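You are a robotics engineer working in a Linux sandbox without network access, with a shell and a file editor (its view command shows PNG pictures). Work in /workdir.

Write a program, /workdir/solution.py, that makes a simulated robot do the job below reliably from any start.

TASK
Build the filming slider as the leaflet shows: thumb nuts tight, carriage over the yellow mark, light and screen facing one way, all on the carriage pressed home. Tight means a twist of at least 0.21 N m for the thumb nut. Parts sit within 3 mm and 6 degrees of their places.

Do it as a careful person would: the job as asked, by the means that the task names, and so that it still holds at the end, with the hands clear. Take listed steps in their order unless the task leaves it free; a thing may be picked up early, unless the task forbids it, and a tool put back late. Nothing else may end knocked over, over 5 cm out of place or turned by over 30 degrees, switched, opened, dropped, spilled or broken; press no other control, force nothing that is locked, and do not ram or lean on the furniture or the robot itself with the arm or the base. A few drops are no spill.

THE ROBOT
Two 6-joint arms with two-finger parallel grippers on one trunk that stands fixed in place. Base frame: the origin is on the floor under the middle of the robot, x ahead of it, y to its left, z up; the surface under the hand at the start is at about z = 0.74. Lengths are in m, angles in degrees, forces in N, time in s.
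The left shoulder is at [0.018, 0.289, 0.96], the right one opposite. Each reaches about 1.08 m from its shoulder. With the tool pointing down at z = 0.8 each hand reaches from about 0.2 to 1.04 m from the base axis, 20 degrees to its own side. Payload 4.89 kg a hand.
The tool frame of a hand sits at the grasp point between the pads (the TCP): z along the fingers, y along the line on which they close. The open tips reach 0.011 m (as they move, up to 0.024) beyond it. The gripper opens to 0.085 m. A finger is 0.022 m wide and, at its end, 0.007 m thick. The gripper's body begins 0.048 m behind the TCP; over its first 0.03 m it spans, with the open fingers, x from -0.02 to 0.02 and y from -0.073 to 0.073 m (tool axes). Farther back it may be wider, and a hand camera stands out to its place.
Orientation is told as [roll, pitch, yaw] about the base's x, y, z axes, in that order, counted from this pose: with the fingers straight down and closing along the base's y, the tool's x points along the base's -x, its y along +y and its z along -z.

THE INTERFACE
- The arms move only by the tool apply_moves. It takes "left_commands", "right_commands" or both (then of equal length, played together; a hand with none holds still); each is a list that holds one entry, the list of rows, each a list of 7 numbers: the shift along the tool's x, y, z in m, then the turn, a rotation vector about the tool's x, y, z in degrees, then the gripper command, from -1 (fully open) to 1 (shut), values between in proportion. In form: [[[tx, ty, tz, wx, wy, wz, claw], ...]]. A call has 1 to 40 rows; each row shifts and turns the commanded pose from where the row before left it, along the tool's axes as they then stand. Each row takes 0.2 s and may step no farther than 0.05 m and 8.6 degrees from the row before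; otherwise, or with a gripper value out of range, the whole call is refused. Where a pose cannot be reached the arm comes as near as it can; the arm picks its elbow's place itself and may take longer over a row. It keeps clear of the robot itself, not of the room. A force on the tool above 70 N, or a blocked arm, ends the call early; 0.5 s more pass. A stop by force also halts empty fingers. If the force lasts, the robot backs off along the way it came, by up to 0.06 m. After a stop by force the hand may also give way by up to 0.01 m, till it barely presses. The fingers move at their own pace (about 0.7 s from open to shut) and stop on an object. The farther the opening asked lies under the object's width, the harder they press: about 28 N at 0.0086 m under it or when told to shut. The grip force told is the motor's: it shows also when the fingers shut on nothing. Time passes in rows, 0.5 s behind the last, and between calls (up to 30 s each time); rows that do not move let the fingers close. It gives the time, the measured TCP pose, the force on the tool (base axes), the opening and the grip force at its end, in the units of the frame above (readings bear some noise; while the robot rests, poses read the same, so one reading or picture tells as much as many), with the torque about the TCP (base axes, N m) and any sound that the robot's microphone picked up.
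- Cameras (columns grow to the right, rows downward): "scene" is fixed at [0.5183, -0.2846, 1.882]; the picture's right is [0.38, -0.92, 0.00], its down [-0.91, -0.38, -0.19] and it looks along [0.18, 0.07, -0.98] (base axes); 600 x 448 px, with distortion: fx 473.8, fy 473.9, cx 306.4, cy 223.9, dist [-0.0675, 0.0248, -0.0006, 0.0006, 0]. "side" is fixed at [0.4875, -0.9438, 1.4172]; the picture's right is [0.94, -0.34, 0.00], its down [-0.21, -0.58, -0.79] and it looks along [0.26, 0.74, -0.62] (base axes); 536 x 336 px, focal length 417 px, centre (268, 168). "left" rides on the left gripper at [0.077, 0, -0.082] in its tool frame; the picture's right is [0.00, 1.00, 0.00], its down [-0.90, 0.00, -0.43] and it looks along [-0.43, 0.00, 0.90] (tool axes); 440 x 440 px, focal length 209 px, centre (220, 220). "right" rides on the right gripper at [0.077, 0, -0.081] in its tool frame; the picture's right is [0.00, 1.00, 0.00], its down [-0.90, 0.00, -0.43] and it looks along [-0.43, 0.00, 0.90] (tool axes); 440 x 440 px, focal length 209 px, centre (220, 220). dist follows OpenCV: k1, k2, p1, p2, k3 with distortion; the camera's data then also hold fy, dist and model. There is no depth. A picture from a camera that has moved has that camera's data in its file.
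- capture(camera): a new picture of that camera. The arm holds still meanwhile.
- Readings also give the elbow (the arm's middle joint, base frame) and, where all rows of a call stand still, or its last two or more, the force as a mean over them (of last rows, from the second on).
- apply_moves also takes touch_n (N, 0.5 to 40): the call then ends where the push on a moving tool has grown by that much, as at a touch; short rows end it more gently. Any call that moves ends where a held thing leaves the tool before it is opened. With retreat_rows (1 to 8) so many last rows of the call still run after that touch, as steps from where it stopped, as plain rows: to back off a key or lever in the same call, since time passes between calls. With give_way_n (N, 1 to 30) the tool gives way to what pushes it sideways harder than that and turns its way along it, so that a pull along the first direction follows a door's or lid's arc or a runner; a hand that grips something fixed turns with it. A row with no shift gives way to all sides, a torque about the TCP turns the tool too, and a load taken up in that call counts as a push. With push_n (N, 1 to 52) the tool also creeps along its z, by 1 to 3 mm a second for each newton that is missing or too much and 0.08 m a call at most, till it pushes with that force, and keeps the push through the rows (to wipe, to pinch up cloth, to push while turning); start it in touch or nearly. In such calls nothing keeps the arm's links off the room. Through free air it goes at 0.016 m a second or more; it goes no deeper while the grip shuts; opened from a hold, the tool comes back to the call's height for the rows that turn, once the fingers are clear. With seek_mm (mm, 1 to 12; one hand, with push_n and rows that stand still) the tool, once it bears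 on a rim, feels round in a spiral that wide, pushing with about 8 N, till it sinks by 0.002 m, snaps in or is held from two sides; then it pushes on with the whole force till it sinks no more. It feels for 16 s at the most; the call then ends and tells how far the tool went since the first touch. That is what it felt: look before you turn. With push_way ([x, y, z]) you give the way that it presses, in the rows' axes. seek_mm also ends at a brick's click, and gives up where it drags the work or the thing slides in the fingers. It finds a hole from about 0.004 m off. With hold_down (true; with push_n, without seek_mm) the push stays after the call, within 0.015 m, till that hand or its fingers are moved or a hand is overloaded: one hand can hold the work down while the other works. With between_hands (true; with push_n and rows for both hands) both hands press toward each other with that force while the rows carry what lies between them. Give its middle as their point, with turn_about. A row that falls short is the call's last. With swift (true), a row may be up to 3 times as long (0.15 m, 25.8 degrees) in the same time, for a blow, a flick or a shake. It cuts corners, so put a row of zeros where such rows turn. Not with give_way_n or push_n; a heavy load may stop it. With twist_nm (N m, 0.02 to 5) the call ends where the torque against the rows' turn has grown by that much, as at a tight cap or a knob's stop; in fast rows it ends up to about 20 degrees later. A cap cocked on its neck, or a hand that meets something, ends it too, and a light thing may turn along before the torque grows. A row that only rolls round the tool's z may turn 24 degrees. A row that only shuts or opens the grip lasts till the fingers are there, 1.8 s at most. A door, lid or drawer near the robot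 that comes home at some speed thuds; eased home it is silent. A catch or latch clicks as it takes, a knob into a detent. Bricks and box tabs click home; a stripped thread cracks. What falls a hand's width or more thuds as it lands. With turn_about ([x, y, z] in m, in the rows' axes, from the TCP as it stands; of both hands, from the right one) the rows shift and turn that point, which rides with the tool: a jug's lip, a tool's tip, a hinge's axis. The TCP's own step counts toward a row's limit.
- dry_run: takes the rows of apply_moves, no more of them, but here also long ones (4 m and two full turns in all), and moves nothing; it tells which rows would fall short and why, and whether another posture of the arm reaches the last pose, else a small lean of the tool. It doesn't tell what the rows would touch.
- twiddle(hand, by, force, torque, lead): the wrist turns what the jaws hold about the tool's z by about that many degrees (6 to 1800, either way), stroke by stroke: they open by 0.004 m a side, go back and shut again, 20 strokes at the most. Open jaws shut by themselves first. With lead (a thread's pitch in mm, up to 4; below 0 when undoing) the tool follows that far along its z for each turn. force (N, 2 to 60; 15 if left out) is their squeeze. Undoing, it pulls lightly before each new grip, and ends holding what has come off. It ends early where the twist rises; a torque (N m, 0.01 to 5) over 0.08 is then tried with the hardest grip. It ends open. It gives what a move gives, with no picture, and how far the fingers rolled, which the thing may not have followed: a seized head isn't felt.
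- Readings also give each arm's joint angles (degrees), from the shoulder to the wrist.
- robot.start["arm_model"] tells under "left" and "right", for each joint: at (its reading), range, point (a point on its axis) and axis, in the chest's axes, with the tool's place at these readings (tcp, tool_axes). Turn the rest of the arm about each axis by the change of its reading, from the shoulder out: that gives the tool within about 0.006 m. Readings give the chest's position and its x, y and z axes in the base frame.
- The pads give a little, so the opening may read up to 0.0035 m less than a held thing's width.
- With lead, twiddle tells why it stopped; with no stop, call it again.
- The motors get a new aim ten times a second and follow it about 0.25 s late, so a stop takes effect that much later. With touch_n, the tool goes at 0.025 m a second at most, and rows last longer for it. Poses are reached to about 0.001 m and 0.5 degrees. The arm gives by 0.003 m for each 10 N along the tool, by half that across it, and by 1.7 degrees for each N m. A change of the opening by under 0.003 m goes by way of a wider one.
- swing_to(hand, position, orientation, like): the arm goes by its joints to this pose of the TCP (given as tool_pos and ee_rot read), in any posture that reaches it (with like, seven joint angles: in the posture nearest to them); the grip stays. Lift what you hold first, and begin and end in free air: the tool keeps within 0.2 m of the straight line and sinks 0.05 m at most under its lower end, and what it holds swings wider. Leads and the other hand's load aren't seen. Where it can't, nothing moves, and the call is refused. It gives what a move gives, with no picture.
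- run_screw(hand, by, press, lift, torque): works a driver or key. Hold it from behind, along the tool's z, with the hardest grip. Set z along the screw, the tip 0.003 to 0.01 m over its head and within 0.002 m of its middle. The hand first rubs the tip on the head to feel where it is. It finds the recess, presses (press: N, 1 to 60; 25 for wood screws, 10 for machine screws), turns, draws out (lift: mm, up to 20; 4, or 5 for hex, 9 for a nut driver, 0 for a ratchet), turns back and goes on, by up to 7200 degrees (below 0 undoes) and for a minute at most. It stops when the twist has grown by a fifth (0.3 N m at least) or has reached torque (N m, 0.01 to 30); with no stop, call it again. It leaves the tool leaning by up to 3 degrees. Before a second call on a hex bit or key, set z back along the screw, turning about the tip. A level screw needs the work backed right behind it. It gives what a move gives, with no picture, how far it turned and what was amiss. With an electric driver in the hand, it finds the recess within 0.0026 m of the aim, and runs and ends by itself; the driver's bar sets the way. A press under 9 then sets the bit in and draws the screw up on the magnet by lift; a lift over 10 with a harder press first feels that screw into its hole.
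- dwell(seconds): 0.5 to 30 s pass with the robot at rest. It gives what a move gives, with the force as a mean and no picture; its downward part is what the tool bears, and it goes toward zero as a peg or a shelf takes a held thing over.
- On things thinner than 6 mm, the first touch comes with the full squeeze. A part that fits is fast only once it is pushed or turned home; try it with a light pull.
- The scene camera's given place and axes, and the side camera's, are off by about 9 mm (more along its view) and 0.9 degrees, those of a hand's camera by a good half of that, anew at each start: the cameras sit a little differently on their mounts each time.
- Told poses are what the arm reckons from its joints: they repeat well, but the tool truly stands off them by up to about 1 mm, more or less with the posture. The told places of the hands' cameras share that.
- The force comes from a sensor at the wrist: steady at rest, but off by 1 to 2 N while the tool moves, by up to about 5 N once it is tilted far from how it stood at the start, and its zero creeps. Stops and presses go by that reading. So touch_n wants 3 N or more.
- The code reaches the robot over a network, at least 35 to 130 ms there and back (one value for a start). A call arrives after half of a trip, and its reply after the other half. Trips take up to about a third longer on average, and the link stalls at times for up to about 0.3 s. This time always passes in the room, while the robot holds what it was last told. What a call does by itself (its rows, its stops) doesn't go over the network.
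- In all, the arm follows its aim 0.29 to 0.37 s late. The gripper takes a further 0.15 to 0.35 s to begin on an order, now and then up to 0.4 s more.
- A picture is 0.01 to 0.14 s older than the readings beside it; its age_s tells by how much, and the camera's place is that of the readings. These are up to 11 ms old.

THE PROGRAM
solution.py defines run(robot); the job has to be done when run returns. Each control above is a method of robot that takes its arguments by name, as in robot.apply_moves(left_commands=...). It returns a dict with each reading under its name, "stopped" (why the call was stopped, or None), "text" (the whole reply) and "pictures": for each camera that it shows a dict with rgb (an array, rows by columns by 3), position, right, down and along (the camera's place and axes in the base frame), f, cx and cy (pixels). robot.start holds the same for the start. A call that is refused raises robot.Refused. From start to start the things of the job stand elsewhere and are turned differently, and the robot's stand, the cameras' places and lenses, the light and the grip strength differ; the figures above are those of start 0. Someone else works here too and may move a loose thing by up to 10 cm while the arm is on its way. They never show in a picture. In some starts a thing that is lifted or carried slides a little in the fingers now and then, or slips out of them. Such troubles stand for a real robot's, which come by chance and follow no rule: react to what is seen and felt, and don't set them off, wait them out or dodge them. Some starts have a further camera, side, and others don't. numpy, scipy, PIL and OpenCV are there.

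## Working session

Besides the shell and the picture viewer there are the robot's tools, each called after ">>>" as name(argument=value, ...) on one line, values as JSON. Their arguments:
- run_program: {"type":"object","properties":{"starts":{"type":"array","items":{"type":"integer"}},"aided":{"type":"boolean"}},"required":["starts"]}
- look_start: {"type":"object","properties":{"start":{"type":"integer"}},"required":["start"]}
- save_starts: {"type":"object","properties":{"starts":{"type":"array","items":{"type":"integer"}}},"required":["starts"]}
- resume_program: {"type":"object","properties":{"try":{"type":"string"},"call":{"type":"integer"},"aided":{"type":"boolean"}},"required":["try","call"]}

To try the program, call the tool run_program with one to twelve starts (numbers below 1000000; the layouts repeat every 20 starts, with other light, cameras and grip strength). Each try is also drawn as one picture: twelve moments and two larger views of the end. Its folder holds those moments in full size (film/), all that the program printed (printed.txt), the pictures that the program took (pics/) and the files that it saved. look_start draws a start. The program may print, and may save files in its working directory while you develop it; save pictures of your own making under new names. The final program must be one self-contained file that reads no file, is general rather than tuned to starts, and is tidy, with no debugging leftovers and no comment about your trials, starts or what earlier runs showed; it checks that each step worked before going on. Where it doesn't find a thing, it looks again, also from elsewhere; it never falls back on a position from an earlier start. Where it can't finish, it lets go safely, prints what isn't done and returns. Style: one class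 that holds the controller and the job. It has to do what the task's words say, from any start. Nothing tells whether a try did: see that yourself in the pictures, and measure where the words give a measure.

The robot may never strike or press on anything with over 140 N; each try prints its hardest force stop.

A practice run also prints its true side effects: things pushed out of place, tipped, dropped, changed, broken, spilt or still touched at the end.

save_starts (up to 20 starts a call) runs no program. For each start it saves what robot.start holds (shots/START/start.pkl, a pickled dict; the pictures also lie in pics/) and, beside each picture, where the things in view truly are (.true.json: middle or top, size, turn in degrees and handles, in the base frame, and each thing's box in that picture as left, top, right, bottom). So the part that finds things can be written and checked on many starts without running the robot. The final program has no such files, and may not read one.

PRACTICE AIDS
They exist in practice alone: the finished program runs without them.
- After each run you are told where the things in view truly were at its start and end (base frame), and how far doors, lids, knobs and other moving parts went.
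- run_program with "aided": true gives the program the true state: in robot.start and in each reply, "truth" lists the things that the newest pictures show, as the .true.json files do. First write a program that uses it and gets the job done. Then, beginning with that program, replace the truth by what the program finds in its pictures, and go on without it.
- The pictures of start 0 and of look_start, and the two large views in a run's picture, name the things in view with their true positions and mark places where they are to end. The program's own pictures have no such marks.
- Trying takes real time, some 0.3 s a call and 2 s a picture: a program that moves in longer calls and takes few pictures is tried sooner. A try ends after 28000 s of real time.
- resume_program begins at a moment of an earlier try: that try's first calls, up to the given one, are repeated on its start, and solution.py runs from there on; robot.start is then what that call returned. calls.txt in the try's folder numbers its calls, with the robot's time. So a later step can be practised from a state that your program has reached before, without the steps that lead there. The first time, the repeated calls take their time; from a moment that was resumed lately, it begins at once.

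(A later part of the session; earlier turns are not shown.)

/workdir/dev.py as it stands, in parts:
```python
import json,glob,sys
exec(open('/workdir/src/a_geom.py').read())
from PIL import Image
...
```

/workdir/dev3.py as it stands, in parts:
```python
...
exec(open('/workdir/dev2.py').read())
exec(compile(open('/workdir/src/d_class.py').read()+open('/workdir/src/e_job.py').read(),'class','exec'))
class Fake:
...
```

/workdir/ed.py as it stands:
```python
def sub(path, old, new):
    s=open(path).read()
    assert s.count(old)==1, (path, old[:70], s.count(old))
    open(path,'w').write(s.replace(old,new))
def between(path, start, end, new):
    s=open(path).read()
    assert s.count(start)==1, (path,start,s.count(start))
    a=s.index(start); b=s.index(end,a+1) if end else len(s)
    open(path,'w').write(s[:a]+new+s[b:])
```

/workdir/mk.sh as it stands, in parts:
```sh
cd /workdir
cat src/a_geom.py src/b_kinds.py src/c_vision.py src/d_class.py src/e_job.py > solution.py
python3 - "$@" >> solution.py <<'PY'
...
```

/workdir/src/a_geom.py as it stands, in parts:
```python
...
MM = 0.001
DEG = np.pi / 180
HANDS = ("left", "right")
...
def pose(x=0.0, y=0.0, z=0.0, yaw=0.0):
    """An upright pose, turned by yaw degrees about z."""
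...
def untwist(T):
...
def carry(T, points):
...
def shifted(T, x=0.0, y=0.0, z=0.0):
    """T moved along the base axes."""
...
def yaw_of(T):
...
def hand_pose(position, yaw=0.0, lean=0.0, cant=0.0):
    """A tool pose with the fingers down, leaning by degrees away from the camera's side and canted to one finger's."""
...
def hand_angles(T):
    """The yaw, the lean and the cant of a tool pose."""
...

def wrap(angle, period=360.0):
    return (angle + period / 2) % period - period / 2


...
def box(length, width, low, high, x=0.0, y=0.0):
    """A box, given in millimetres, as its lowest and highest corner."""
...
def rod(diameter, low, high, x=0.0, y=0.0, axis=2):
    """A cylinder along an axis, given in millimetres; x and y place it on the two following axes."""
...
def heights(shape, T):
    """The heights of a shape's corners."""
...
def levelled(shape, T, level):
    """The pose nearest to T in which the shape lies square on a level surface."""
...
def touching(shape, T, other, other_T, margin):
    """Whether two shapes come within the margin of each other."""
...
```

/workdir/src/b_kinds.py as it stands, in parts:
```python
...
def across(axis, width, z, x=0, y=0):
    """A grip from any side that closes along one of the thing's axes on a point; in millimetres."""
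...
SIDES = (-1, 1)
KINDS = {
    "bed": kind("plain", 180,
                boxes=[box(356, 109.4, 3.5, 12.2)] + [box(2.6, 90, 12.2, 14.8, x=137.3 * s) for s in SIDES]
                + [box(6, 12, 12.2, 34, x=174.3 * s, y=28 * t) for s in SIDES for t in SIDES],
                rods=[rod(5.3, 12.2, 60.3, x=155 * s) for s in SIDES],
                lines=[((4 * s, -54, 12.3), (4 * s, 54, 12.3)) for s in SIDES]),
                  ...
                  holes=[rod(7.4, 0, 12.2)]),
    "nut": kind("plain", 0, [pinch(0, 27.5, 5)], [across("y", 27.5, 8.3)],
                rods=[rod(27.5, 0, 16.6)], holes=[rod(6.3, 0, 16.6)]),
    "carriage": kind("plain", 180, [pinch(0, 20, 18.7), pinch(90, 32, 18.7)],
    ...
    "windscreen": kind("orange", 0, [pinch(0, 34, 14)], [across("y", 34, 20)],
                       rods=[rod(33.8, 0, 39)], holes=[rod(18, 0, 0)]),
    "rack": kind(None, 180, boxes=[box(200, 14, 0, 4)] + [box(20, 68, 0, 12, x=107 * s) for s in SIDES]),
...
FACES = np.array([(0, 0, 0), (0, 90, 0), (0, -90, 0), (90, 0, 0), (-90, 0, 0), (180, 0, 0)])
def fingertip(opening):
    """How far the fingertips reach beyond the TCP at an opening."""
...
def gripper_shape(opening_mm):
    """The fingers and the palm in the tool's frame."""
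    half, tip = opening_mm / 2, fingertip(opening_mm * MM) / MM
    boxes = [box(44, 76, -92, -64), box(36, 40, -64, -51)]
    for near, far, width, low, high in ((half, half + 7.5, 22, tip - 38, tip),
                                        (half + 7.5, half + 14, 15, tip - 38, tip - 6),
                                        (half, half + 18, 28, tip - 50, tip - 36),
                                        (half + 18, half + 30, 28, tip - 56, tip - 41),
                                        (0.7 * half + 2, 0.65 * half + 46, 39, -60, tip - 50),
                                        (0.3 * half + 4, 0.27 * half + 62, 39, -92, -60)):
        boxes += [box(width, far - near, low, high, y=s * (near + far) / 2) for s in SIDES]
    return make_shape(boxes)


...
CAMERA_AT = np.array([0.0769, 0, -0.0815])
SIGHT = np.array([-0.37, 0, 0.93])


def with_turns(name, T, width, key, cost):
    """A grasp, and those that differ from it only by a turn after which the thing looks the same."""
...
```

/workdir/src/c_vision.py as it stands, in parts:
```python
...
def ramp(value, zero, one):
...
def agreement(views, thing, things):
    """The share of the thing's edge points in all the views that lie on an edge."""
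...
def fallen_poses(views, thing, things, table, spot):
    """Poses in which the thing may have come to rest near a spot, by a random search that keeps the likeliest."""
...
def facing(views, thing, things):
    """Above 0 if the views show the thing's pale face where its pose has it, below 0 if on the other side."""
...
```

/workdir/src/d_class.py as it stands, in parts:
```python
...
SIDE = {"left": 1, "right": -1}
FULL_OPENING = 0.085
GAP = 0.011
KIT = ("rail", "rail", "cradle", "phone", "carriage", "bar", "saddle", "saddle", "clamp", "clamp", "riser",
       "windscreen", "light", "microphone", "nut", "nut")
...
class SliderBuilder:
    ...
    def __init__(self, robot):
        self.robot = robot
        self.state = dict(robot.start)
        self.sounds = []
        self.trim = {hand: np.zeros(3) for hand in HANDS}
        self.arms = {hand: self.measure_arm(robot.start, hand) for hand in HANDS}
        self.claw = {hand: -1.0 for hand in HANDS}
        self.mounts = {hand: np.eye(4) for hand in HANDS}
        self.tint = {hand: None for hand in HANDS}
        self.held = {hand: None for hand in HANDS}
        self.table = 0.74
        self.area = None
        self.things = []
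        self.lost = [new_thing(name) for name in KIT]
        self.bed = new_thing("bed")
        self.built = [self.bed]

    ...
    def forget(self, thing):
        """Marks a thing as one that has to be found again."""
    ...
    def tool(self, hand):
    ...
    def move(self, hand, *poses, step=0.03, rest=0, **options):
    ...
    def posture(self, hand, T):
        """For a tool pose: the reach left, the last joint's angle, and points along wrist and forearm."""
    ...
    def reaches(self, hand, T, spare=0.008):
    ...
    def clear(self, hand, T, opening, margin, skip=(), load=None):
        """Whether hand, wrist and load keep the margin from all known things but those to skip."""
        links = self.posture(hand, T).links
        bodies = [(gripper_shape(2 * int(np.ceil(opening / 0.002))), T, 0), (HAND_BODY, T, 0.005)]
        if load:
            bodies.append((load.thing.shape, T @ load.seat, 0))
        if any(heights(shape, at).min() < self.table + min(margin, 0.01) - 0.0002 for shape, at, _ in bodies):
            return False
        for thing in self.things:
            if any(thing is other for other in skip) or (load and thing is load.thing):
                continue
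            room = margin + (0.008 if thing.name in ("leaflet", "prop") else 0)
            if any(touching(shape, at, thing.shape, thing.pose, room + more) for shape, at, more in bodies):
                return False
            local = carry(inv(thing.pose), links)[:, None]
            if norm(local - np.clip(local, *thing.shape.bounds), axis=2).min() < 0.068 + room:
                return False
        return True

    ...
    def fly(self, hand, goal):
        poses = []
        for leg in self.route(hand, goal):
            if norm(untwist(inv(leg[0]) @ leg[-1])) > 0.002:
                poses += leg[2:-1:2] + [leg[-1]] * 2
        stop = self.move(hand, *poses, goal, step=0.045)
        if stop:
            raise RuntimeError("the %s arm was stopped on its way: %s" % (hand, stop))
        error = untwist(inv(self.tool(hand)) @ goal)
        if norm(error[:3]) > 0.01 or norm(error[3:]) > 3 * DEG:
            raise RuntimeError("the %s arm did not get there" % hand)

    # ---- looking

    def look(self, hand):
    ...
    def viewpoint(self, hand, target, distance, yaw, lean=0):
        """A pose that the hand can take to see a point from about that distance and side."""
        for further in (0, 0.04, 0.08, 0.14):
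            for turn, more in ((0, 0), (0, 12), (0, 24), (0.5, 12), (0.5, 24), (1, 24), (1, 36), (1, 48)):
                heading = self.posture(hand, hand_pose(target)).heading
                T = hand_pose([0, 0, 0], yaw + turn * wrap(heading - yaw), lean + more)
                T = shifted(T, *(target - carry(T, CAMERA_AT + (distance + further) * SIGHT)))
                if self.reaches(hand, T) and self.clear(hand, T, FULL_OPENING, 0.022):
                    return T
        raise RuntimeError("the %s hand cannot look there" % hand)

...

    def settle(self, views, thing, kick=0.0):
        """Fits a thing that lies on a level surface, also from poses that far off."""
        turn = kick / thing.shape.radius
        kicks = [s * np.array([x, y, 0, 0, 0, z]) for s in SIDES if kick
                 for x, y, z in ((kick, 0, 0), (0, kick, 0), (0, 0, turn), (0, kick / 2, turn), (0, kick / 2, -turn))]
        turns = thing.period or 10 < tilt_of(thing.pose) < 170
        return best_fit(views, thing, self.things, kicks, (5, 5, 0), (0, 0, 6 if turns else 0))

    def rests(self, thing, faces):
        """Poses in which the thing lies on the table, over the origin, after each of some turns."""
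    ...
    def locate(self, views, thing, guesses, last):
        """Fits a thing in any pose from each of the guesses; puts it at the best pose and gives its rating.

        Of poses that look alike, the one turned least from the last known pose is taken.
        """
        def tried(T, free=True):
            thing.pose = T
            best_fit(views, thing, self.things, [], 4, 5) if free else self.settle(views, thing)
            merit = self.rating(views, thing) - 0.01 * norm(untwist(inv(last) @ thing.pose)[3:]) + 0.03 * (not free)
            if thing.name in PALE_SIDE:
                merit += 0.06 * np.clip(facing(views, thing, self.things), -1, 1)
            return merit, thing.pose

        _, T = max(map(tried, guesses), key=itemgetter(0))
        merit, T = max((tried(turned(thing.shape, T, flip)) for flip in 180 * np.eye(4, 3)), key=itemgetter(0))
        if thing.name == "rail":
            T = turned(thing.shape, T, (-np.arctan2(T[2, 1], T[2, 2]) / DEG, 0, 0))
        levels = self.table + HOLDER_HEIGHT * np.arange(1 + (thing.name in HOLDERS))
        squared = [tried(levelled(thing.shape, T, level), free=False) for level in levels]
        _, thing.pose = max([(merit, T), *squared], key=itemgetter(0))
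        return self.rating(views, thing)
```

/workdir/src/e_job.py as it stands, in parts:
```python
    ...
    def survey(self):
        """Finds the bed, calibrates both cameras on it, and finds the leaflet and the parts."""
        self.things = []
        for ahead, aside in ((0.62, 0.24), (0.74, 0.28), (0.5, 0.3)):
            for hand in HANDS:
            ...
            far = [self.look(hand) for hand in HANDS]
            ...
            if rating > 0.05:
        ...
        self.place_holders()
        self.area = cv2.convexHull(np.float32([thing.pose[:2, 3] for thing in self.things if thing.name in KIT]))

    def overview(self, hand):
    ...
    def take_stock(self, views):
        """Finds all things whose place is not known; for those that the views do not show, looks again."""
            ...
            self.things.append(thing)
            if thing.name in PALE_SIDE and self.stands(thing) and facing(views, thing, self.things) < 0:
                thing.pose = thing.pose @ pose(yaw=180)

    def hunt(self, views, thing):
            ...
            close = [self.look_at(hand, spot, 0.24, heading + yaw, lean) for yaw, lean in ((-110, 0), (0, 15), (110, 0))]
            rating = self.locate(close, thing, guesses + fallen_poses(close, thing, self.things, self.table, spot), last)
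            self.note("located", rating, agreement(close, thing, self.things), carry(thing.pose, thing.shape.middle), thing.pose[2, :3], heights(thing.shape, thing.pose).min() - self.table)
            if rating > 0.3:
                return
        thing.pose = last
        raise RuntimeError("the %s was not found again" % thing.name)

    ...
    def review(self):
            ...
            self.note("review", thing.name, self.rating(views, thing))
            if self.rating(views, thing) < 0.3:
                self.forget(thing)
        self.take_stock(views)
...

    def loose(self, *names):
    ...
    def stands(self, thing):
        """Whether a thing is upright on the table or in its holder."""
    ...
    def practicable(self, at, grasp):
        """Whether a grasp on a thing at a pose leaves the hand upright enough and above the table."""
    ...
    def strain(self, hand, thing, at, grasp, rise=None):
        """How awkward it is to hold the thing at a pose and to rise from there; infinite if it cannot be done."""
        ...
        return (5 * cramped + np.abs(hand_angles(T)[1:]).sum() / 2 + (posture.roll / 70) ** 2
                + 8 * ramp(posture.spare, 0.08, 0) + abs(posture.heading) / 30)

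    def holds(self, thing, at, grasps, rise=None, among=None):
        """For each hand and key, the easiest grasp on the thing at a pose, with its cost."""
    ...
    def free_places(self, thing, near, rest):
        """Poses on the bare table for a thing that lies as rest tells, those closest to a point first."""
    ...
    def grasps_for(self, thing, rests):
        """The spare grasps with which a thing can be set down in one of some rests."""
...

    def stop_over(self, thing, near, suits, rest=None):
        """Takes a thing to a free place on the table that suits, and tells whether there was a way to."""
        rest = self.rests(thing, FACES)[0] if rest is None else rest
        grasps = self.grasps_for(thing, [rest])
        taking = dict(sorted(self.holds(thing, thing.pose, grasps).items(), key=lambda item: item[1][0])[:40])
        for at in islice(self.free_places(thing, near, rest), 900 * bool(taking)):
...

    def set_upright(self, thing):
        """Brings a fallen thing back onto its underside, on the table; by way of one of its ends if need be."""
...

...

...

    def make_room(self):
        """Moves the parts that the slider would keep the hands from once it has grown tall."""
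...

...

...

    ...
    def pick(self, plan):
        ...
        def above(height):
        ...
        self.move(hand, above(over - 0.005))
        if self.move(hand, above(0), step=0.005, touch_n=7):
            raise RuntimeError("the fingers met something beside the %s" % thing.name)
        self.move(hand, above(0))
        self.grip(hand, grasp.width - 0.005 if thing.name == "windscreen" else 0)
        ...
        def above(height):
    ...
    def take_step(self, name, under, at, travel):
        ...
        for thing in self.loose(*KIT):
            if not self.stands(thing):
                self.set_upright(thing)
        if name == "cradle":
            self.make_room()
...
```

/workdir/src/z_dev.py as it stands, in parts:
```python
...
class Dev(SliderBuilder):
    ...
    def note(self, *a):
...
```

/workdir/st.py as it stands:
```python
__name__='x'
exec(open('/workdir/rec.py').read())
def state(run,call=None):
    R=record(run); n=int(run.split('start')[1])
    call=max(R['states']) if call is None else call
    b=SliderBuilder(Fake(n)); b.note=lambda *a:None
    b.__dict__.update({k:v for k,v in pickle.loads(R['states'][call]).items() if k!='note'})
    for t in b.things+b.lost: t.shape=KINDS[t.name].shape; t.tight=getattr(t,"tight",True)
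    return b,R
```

```bash
cd /workdir && cat > p1.py <<'E'
exec(open('/workdir/ed.py').read())
B,C,D,J=['/workdir/src/'+f for f in ('b_kinds.py','c_vision.py','d_class.py','e_job.py')]
sub(B,'''[across("y", 27.5, 8.3)],
                rods=[rod(27.5, 0, 16.6)], holes=[rod(6.3, 0, 16.6)]),''','''[across("y", 27.5, 10.5)],
                rods=[rod(14, 0, 4.5), rod(27.5, 4.5, 16.6)], holes=[rod(6.3, 0, z) for z in (0, 16.6)]),''')
sub(B,'rods=[rod(33.8, 0, 39)], holes','rods=[rod(33.8, 0, 40), rod(26, 43.5, 44)], holes')
sub(B,'box(36, 40, -64, -51)]','box(36, 40, -64, -45)]')
open(B,'a').write('''

def level_grasps(thing):
    """Ways to take a thing that leans on something: from above, with the fingers closing level on its outline."""
    points = carry(thing.pose, np.vstack([thing.shape.points, thing.shape.probes]))
    middle, flattest = carry(thing.pose, thing.shape.middle), thing.pose[:3, np.abs(thing.pose[2, :3]).argmin()]
    grasps = []
    for turn, along, depth in product(range(0, 360, 90), (0, -0.4, 0.4, -0.7, 0.7), range(0, 24, 2)):
        tips = hand_pose(middle, np.arctan2(flattest[1], flattest[0]) / DEG + turn)
        tips = tips @ pose(along * thing.shape.radius, 0, depth * MM)
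        x, y, z = carry(inv(tips), points).T
        between = y[(np.abs(x) < 0.011) & (z < 0)]
        if len(between) and 0.7 * np.ptp(y) < np.ptp(between) < FULL_OPENING - GAP:
            width = np.ptp(between)
            T = inv(thing.pose) @ tips @ pose(y=between.min() + width / 2, z=-fingertip(width))
            grasps.append(Record(pose=T, width=width, key=(turn, along, depth), cost=12 * abs(along) - depth))
    return grasps
''')
sub(D,'''FULL_OPENING = 0.085
GAP = 0.011
''','')
sub(B,'''SIGHT = np.array([-0.37, 0, 0.93])
''','''SIGHT = np.array([-0.37, 0, 0.93])
FULL_OPENING = 0.085
GAP = 0.011
''')
# poses that a hand failed to get to
sub(D,'''        self.table = 0.74
''','''        self.missed = {hand: [] for hand in HANDS}
        self.table = 0.74
''')
sub(D,'''        stop = self.move(hand, *poses, goal, step=0.045)
        if stop:
            raise RuntimeError("the %s arm was stopped on its way: %s" % (hand, stop))
        error = untwist(inv(self.tool(hand)) @ goal)
        if norm(error[:3]) > 0.01 or norm(error[3:]) > 3 * DEG:
            raise RuntimeError("the %s arm did not get there" % hand)
''','''        stop = self.move(hand, *poses, goal, step=0.045)
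        if stop or not alike(self.tool(hand), goal, 0.01, 3):
            self.missed[hand].append(goal)
            raise RuntimeError("the %s arm did not get there: %s" % (hand, stop or "it fell short"))

    def misses(self, hand, T):
        """How often the hand has failed to get to a pose like this one."""
        return sum(alike(T, goal, 0.12, 25) for goal in self.missed[hand])
''')
sub('/workdir/src/a_geom.py','''def wrap(angle''','''def alike(T, other, distance, angle):
    """Whether two poses lie within a distance and an angle of each other."""
    error = untwist(inv(T) @ other)
    return norm(error[:3]) < distance and norm(error[3:]) < angle * DEG


def wrap(angle''')
sub(D,'''                if self.reaches(hand, T) and self.clear(hand, T, FULL_OPENING, 0.022):
                    return T''','''                if self.reaches(hand, T) and self.clear(hand, T, FULL_OPENING, 0.022) and self.misses(hand, T) < 2:
                    return T''')
sub(J,'''                + 8 * ramp(posture.spare, 0.08, 0) + abs(posture.heading) / 30)''','''                + 8 * ramp(posture.spare, 0.08, 0) + abs(posture.heading) / 30 + 20 * self.misses(hand, T))''')
sub(J,'''        if self.move(hand, above(0), step=0.005, touch_n=7):
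''','''        if self.move(hand, above(0), step=0.005, touch_n=7):
            self.missed[hand].append(above(0))
''')
sub(D,'''    def settle(self''','''    def borne_out(self, views, thing):
        """Whether the views show the thing where it is taken to be."""
        rating = self.rating(views, thing)
        return rating > 0.3 or (rating > 0.2 and agreement(views, thing, self.things) > 0.62)

    def settle(self''')
sub(D,'''        """Fits a thing in any pose from each of the guesses; puts it at the best pose and gives its rating.
''','''        """Fits a thing in any pose from each of the guesses, and puts it at the best pose.
''')
sub(D,'''        _, thing.pose = max([(merit, T), *squared], key=itemgetter(0))
        return self.rating(views, thing)
''','''        _, thing.pose = max([(merit, T), *squared], key=itemgetter(0))
''')
sub(J,'''            rating = self.locate(close, thing, guesses + fallen_poses(close, thing, self.things, self.table, spot), last)
            self.note("located", rating,''','''            self.locate(close, thing, guesses + fallen_poses(close, thing, self.things, self.table, spot), last)
            self.note("located", self.rating(close, thing),''')
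sub(J,'''            if rating > 0.3:
                return
        thing.pose = last''','''            if self.borne_out(close, thing):
                return
        thing.pose = last''')
sub(J,'''            if self.rating(views, thing) < 0.3:
                self.forget(thing)''','''            if not self.borne_out(views, thing):
                self.forget(thing)''')
sub(J,'''    def stop_over(self, thing, near, suits, rest=None):''','''    def stop_over(self, thing, near, suits, rest=None, grasps=None):''')
sub(J,'''        grasps = self.grasps_for(thing, [rest])
''','''        grasps = self.grasps_for(thing, [rest]) if grasps is None else grasps
''')
between(J,'    def set_upright','    def make_room','''    def turn_over(self, thing):
        """Makes one move that brings a fallen thing nearer to standing, and tells whether there was one.

        It is stood on its underside, or else on one of its ends, or else laid down where there is more room.
        """
        def leads_on(grasps, at):
            return any(self.strain(hand, thing, at, grasp) < 36 for grasp, hand in product(grasps, HANDS))

        middle = carry(thing.pose, thing.shape.middle)
        upright, *ends = self.rests(thing, FACES[[0, 1, 2] if KINDS[thing.name].grips[0].yaw == 0 else [0, 3, 4]])
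        as_it_is = shifted(thing.pose, *-middle[:2], self.table - heights(thing.shape, thing.pose).min())
        same = levelled(thing.shape, as_it_is, self.table)
        return (self.stop_over(thing, middle, lambda at: True)
                or any(self.stop_over(thing, middle, partial(leads_on, self.grasps_for(thing, onward)[::3]), rest)
                       for rest, onward in [(end, [upright]) for end in ends] + [(same, [upright, *ends])])
                or self.stop_over(thing, middle, lambda at: True, as_it_is, level_grasps(thing)))

    def set_upright(self, thing):
        """Brings a fallen thing back onto its underside, on the table, and looks at it after each move."""
        for _ in range(5):
            if self.stands(thing) or not self.turn_over(thing):
                break
            self.forget(thing)
            self.take_stock([])
        if not self.stands(thing):
            raise RuntimeError("the %s cannot be set upright" % thing.name)

''')
sub(J,'''            if not self.stands(thing):
                self.set_upright(thing)
        if name == "cradle":''','''            self.set_upright(thing)
        if name == "cradle":''')
sub(J,'''self.stands(thing) and facing(views, thing, self.things) < 0:''','''self.stands(thing) and facing(views, thing, self.things) < 0:''')
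E
python3 p1.py; cat t26.py; cat t24.py
```

```text
exec(open('st.py').read())
run,call=sys.argv[1],int(sys.argv[2])
rng=np.random.default_rng(int(sys.argv[3]))
for name in sys.argv[4:] or sorted(set(KIT)):
  for fi in range(6):
    if fi in (2,4) or (KINDS[name].period==0 and fi==3) or (name=='rail' and fi): continue
    b,R=state(run,call or min(record(run)['states']))
    if not b.loose(name): continue
    t=b.loose(name)[0]; out=[]; hold={}
    def pk(p): hold.update(p=p,a=hand_angles(p.thing.pose@p.turn@p.grasp.pose))
    def pd(hand,at):
        p=hold['p']; out.append('[%s %s->%s k%s c%.0f up%s]'%(hand[0],np.round(hold['a']),np.round(hand_angles(at@p.grasp.pose)),p.grasp.key[::3],p.grasp.cost,np.round(at[2,:3]).astype(int))); p.thing.pose=at
    b.pick=pk; b.put_down=pd
    rest=b.rests(t,FACES)[fi]
    for _ in range(200):
        at=pose(*(t.pose[:2,3]+rng.normal(0,.05,2)),0,rng.uniform(0,360))@rest
        if not any(touching(t.shape,at,o.shape,o.pose,0.003) for o in b.things if o is not t): break
    t.pose=at; t0=time.time()
    try: b.set_upright(t)
    except RuntimeError as e: out.append('FAIL')
    print(name,np.round(rest[2,:3]).astype(int),at[:2,3],'%.0fs'%(time.time()-t0),' '.join(out),flush=True)
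exec(open('st.py').read()); exec(open('t20.py').read().split("\n",1)[1])
for run in sys.argv[1:]:
    R=record(run); b,R=state(run,min(R['states'])); dry(b,run)
```

```bash
cd /workdir && cat > p2.py <<'E'
exec(open('/workdir/ed.py').read())
B,C,D,J=['/workdir/src/'+f for f in ('b_kinds.py','c_vision.py','d_class.py','e_job.py')]
sub(D,'''        _, thing.pose = max([(merit, T), *squared], key=itemgetter(0))
''','''        leaning = [] if any(alike(T, square, 0.003, 5) for _, square in squared) else [(merit, T)]
        _, thing.pose = max(leaning + squared, key=itemgetter(0))
''')
E
python3 p2.py; cat > t29.py <<'E'
exec(open('st.py').read())
for run,call,name in (('021_start1',63,'clamp'),('021_start6',161,'phone'),('021_start1',132,'phone'),('021_start4',None,'clamp')):
    b,R=state(run,call)
    b.things=[t for t in b.things if t.name!='junk']
    ts=[t for t in b.loose(name) if not b.stands(t)]
    if not ts: continue
    t=ts[0]; out=[]; hold={}
    def pk(p): hold.update(p=p,a=hand_angles(p.thing.pose@p.turn@p.grasp.pose))
    def pd(hand,at):
        p=hold['p']; out.append('[%s %s->%s k%s w%.0f c%.0f up%s]'%(hand[0],np.round(hold['a']),np.round(hand_angles(at@p.grasp.pose)),p.grasp.key,p.grasp.width*1000,p.grasp.cost,np.round(at[2,:3],2))); p.thing.pose=levelled(t.shape,at,b.table)
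    def ts_(v): b.things+=b.lost; b.lost=[]
    b.pick=pk; b.put_down=pd; b.take_stock=ts_
    t0=time.time()
    try: b.set_upright(t)
    except RuntimeError as e: out.append('FAIL')
    print(name,'%.0fs'%(time.time()-t0),'\n   '.join(out),flush=True)
E
python3 t29.py
```

```text
clamp 4s [r [39.  0. -0.]->[-6.  0. -0.] k(0, 0, 0) w21 c0 up[-0.79 -0.    0.62]]
   [r [-6. 37. -0.]->[ 45. -52.  -0.] k(1, 180, np.float64(127.5), -1.5) w12 c3 up[0. 1. 0.]]
   [r [-45. -45.  -0.]->[-0. 45.  0.] k(0, 0, np.float64(45.0), -7) w30 c7 up[0. 0. 1.]]
phone 3s FAILTraceback (most recent call last):
  File "/workdir/t29.py", line 3, in <module>
    b,R=state(run,call)
        ~~~~~^^^^^^^^^^
  File "<string>", line 8, in state
KeyError: 'junk'
```

```bash
cd /workdir && sed -i 's/    for t in b.things+b.lost: t.shape/    b.things=[t for t in b.things if t.name!="junk"]\n    for t in b.things+b.lost: t.shape/' st.py && cat > t30.py <<'E'
exec(open('st.py').read())
b,R=state('021_start6',161)
t=b.loose('phone')[0]
print(t.pose, heights(t.shape,t.pose).min()-b.table)
print([(o.name,o.pose[:3,3].round(3),round(yaw_of(o.pose))) for o in b.things if norm(o.pose[:3,3]-t.pose[:3,3])<0.2])
for g in level_grasps(t):
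    if g.key[0]==0:
        T=t.pose@g.pose
        tips=T@pose(z=fingertip(g.width))
        hit=[o.name for o in b.things if touching(gripper_shape(round((g.width+GAP)/MM)),T,o.shape,o.pose,0.001)]
        print(g.key,round(g.width*1000,1),round((tips[2,3]-b.table)*1000,1),b.practicable(t.pose,g),b.reaches('right',T),hit,b.strain('right',t,t.pose,g))
E
python3 t30.py; python3 t29.py | tail -4
```

```text
[[ 0.4  -0.29  0.87  0.77]
 [-0.92 -0.12  0.38 -0.3 ]
 [-0.01 -0.95 -0.31  0.77]
 [ 0.    0.    0.    1.  ]] -0.0011640116309349358
[('cradle', array([ 0.67, -0.41,  0.74]), 79), ('stand', array([ 0.76, -0.31,  0.74]), -68), ('phone', array([ 0.77, -0.3 ,  0.77]), -67)]
(0, 0, 8) 69.3 6.0 True True ['stand'] inf
(0, 0, 10) 69.3 4.0 True True ['stand'] inf
(0, 0, 12) 69.3 2.0 True True ['stand'] inf
(0, 0, 14) 69.3 0.0 False True ['stand'] inf
(0, 0, 16) 69.3 -2.0 False True ['stand'] inf
(0, 0, 18) 69.3 -4.0 False True ['stand'] inf
(0, 0, 20) 69.3 -6.0 False True ['stand'] inf
(0, 0, 22) 69.3 -8.0 False True ['stand'] inf
(0, -0.4, 8) 69.3 6.0 True True ['stand'] inf
(0, -0.4, 10) 69.3 4.0 True True ['stand'] inf
(0, -0.4, 12) 69.3 2.0 True True ['stand'] inf
(0, -0.4, 14) 69.3 0.0 False True ['stand'] inf
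(0, -0.4, 16) 69.3 -2.0 False True ['stand'] inf
(0, -0.4, 18) 69.3 -4.0 False True ['stand'] inf
(0, -0.4, 20) 69.3 -6.0 False True ['stand'] inf
(0, -0.4, 22) 69.3 -8.0 False True ['stand'] inf
(0, 0.4, 8) 69.3 6.0 True True ['stand'] inf
(0, 0.4, 10) 69.3 4.0 True True ['stand'] inf
(0, 0.4, 12) 69.3 2.0 True True ['stand'] inf
(0, 0.4, 14) 69.3 0.0 False True ['stand'] inf
(0, 0.4, 16) 69.3 -2.0 False True ['stand'] inf
(0, 0.4, 18) 69.3 -4.0 False True ['stand'] inf
(0, 0.4, 20) 69.3 -6.0 False True ['stand'] inf
(0, 0.4, 22) 69.3 -8.0 False True ['stand'] inf
(0, -0.7, 8) 69.3 6.0 True True ['stand'] inf
(0, -0.7, 10) 69.3 4.0 True True ['stand'] inf
(0, -0.7, 12) 69.3 2.0 True True ['stand'] inf
(0, -0.7, 14) 69.3 0.0 False True ['stand'] inf
(0, -0.7, 16) 69.3 -2.0 False True ['stand'] inf
(0, -0.7, 18) 69.3 -4.0 False True ['stand'] inf
(0, -0.7, 20) 69.3 -6.0 False True ['stand'] inf
(0, -0.7, 22) 69.3 -8.0 False True ['stand'] inf
(0, 0.7, 8) 69.3 6.0 True True [] 1.153749663993666
(0, 0.7, 10) 69.3 4.0 True True [] 1.153749663993666
(0, 0.7, 12) 69.3 2.0 True True [] 6.153749663993666
(0, 0.7, 14) 69.3 0.0 False True [] inf
(0, 0.7, 16) 69.3 -2.0 False True [] inf
(0, 0.7, 18) 69.3 -4.0 False True [] inf
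(0, 0.7, 20) 69.3 -6.0 False True [] inf
(0, 0.7, 22) 69.3 -8.0 False True [] inf
   [r [-45. -45.  -0.]->[-0. 45.  0.] k(0, 0, np.float64(45.0), -7) w30 c7 up[0. 0. 1.]]
phone 3s FAIL
phone 1s [r [33. 30.  0.]->[-90. -60.  -0.] k(5, 180, np.float64(30.0), -3.5) w70 c20 up[1. 0. 0.]]
   [r [-0. 45.  0.]->[ 90. -45.   0.] k(0, 0, np.float64(315.0), -1.5) w8 c2 up[0. 0. 1.]]
```

```bash
cd /workdir && cat > t30.py <<'E'
exec(open('st.py').read())
b,R=state('021_start6',161)
t=b.loose('phone')[0]
g=level_grasps(t)
tk=b.holds(t,t.pose,g); print(len(tk))
middle = carry(t.pose, t.shape.middle)
rest=shifted(t.pose, *-middle[:2], b.table - heights(t.shape, t.pose).min())
pl=list(islice(b.free_places(t,middle,rest),900)); print(len(pl), b.area[:,0])
E
python3 t30.py
```

```text
6
2 [[ 0.79  0.36]
 [ 0.59  0.39]
 [ 0.49  0.33]
 [ 0.47 -0.07]
 [ 0.5  -0.3 ]
 [ 0.54 -0.54]
 [ 0.67 -0.41]
 [ 0.76 -0.31]]
```

View /workdir/runs/021_start6/film/00_0s.png

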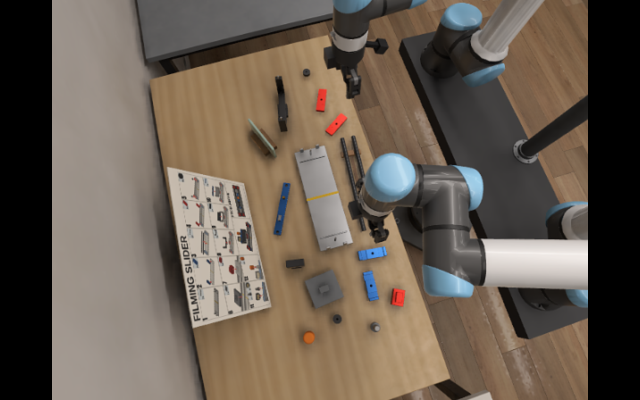

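```bash
cd /workdir && cat > p3.py <<'E'
exec(open('/workdir/ed.py').read())
B,C,D,J=['/workdir/src/'+f for f in ('b_kinds.py','c_vision.py','d_class.py','e_job.py')]
sub(J,'''        self.area = cv2.convexHull(np.float32([thing.pose[:2, 3] for thing in self.things if thing.name in KIT]))
''','''        spots = [thing.pose[:3, 3] for thing in self.loose(*KIT)] + [carry(leaflet.pose, (0.2 * s, 0, 0)) for s in SIDES]
        self.area = cv2.convexHull(np.float32(spots)[:, :2].copy())
''')
E
python3 p3.py; sh mk.sh; time python3 t24.py 017_start0 017_start13 2>&1 | tail -12 | cut -c1-600
```

```text
017_start0 [ 0.8  -0.12] 13s saddle:l32(45) clamp:r0(15) riser:r12(18) [relay bar r lean 0 key (0, 0, np.float64(0.0), -1.5) to [0.68 0.11] 0] cradle:r-8(20) [relay light l lean 30 key (0, 180, np.float64(30.0), -1.5) to [ 0.89 -0.07] 90] microphone:l22(26) windscreen:l22(31)
017_start13 [ 0.63 -0.18] 20s saddle:r22(29) clamp:r22(34) [relay cradle r lean 0 key (1, 180, np.float64(0.0), -7) to [ 0.55 -0.4 ] 0] cradle:r-8(20)
real	0m33.922s
user	0m34.054s
sys	0m0.040s
```

```bash
cd /workdir && cat > p3.py <<'E'
exec(open('/workdir/ed.py').read())
B,C,D,J=['/workdir/src/'+f for f in ('b_kinds.py','c_vision.py','d_class.py','e_job.py')]
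sub(D,'self.table + min(margin, 0.01) - 0.0002 for','self.table + max(margin - 0.01, -0.0002) for')
E
python3 p3.py; sh mk.sh; time python3 t24.py 017_start0 017_start13 2>&1 | tail -12 | cut -c1-600
```

```text
017_start0 [ 0.8  -0.12] 16s saddle:l32(45) riser:r12(18) [relay bar r lean 0 key (0, 0, np.float64(0.0), 3) to [0.68 0.11] 0] cradle:r-8(15) [relay light l lean 30 key (0, 180, np.float64(30.0), -1.5) to [ 0.89 -0.07] 90] microphone:l22(26) windscreen:l22(31)
017_start13 [ 0.63 -0.18] 22s saddle:r22(29) clamp:r22(29) [relay cradle r lean 0 key (1, 180, np.float64(0.0), -7) to [ 0.55 -0.4 ] 0] cradle:r-8(20)
real	0m38.217s
user	0m38.117s
sys	0m0.094s
```

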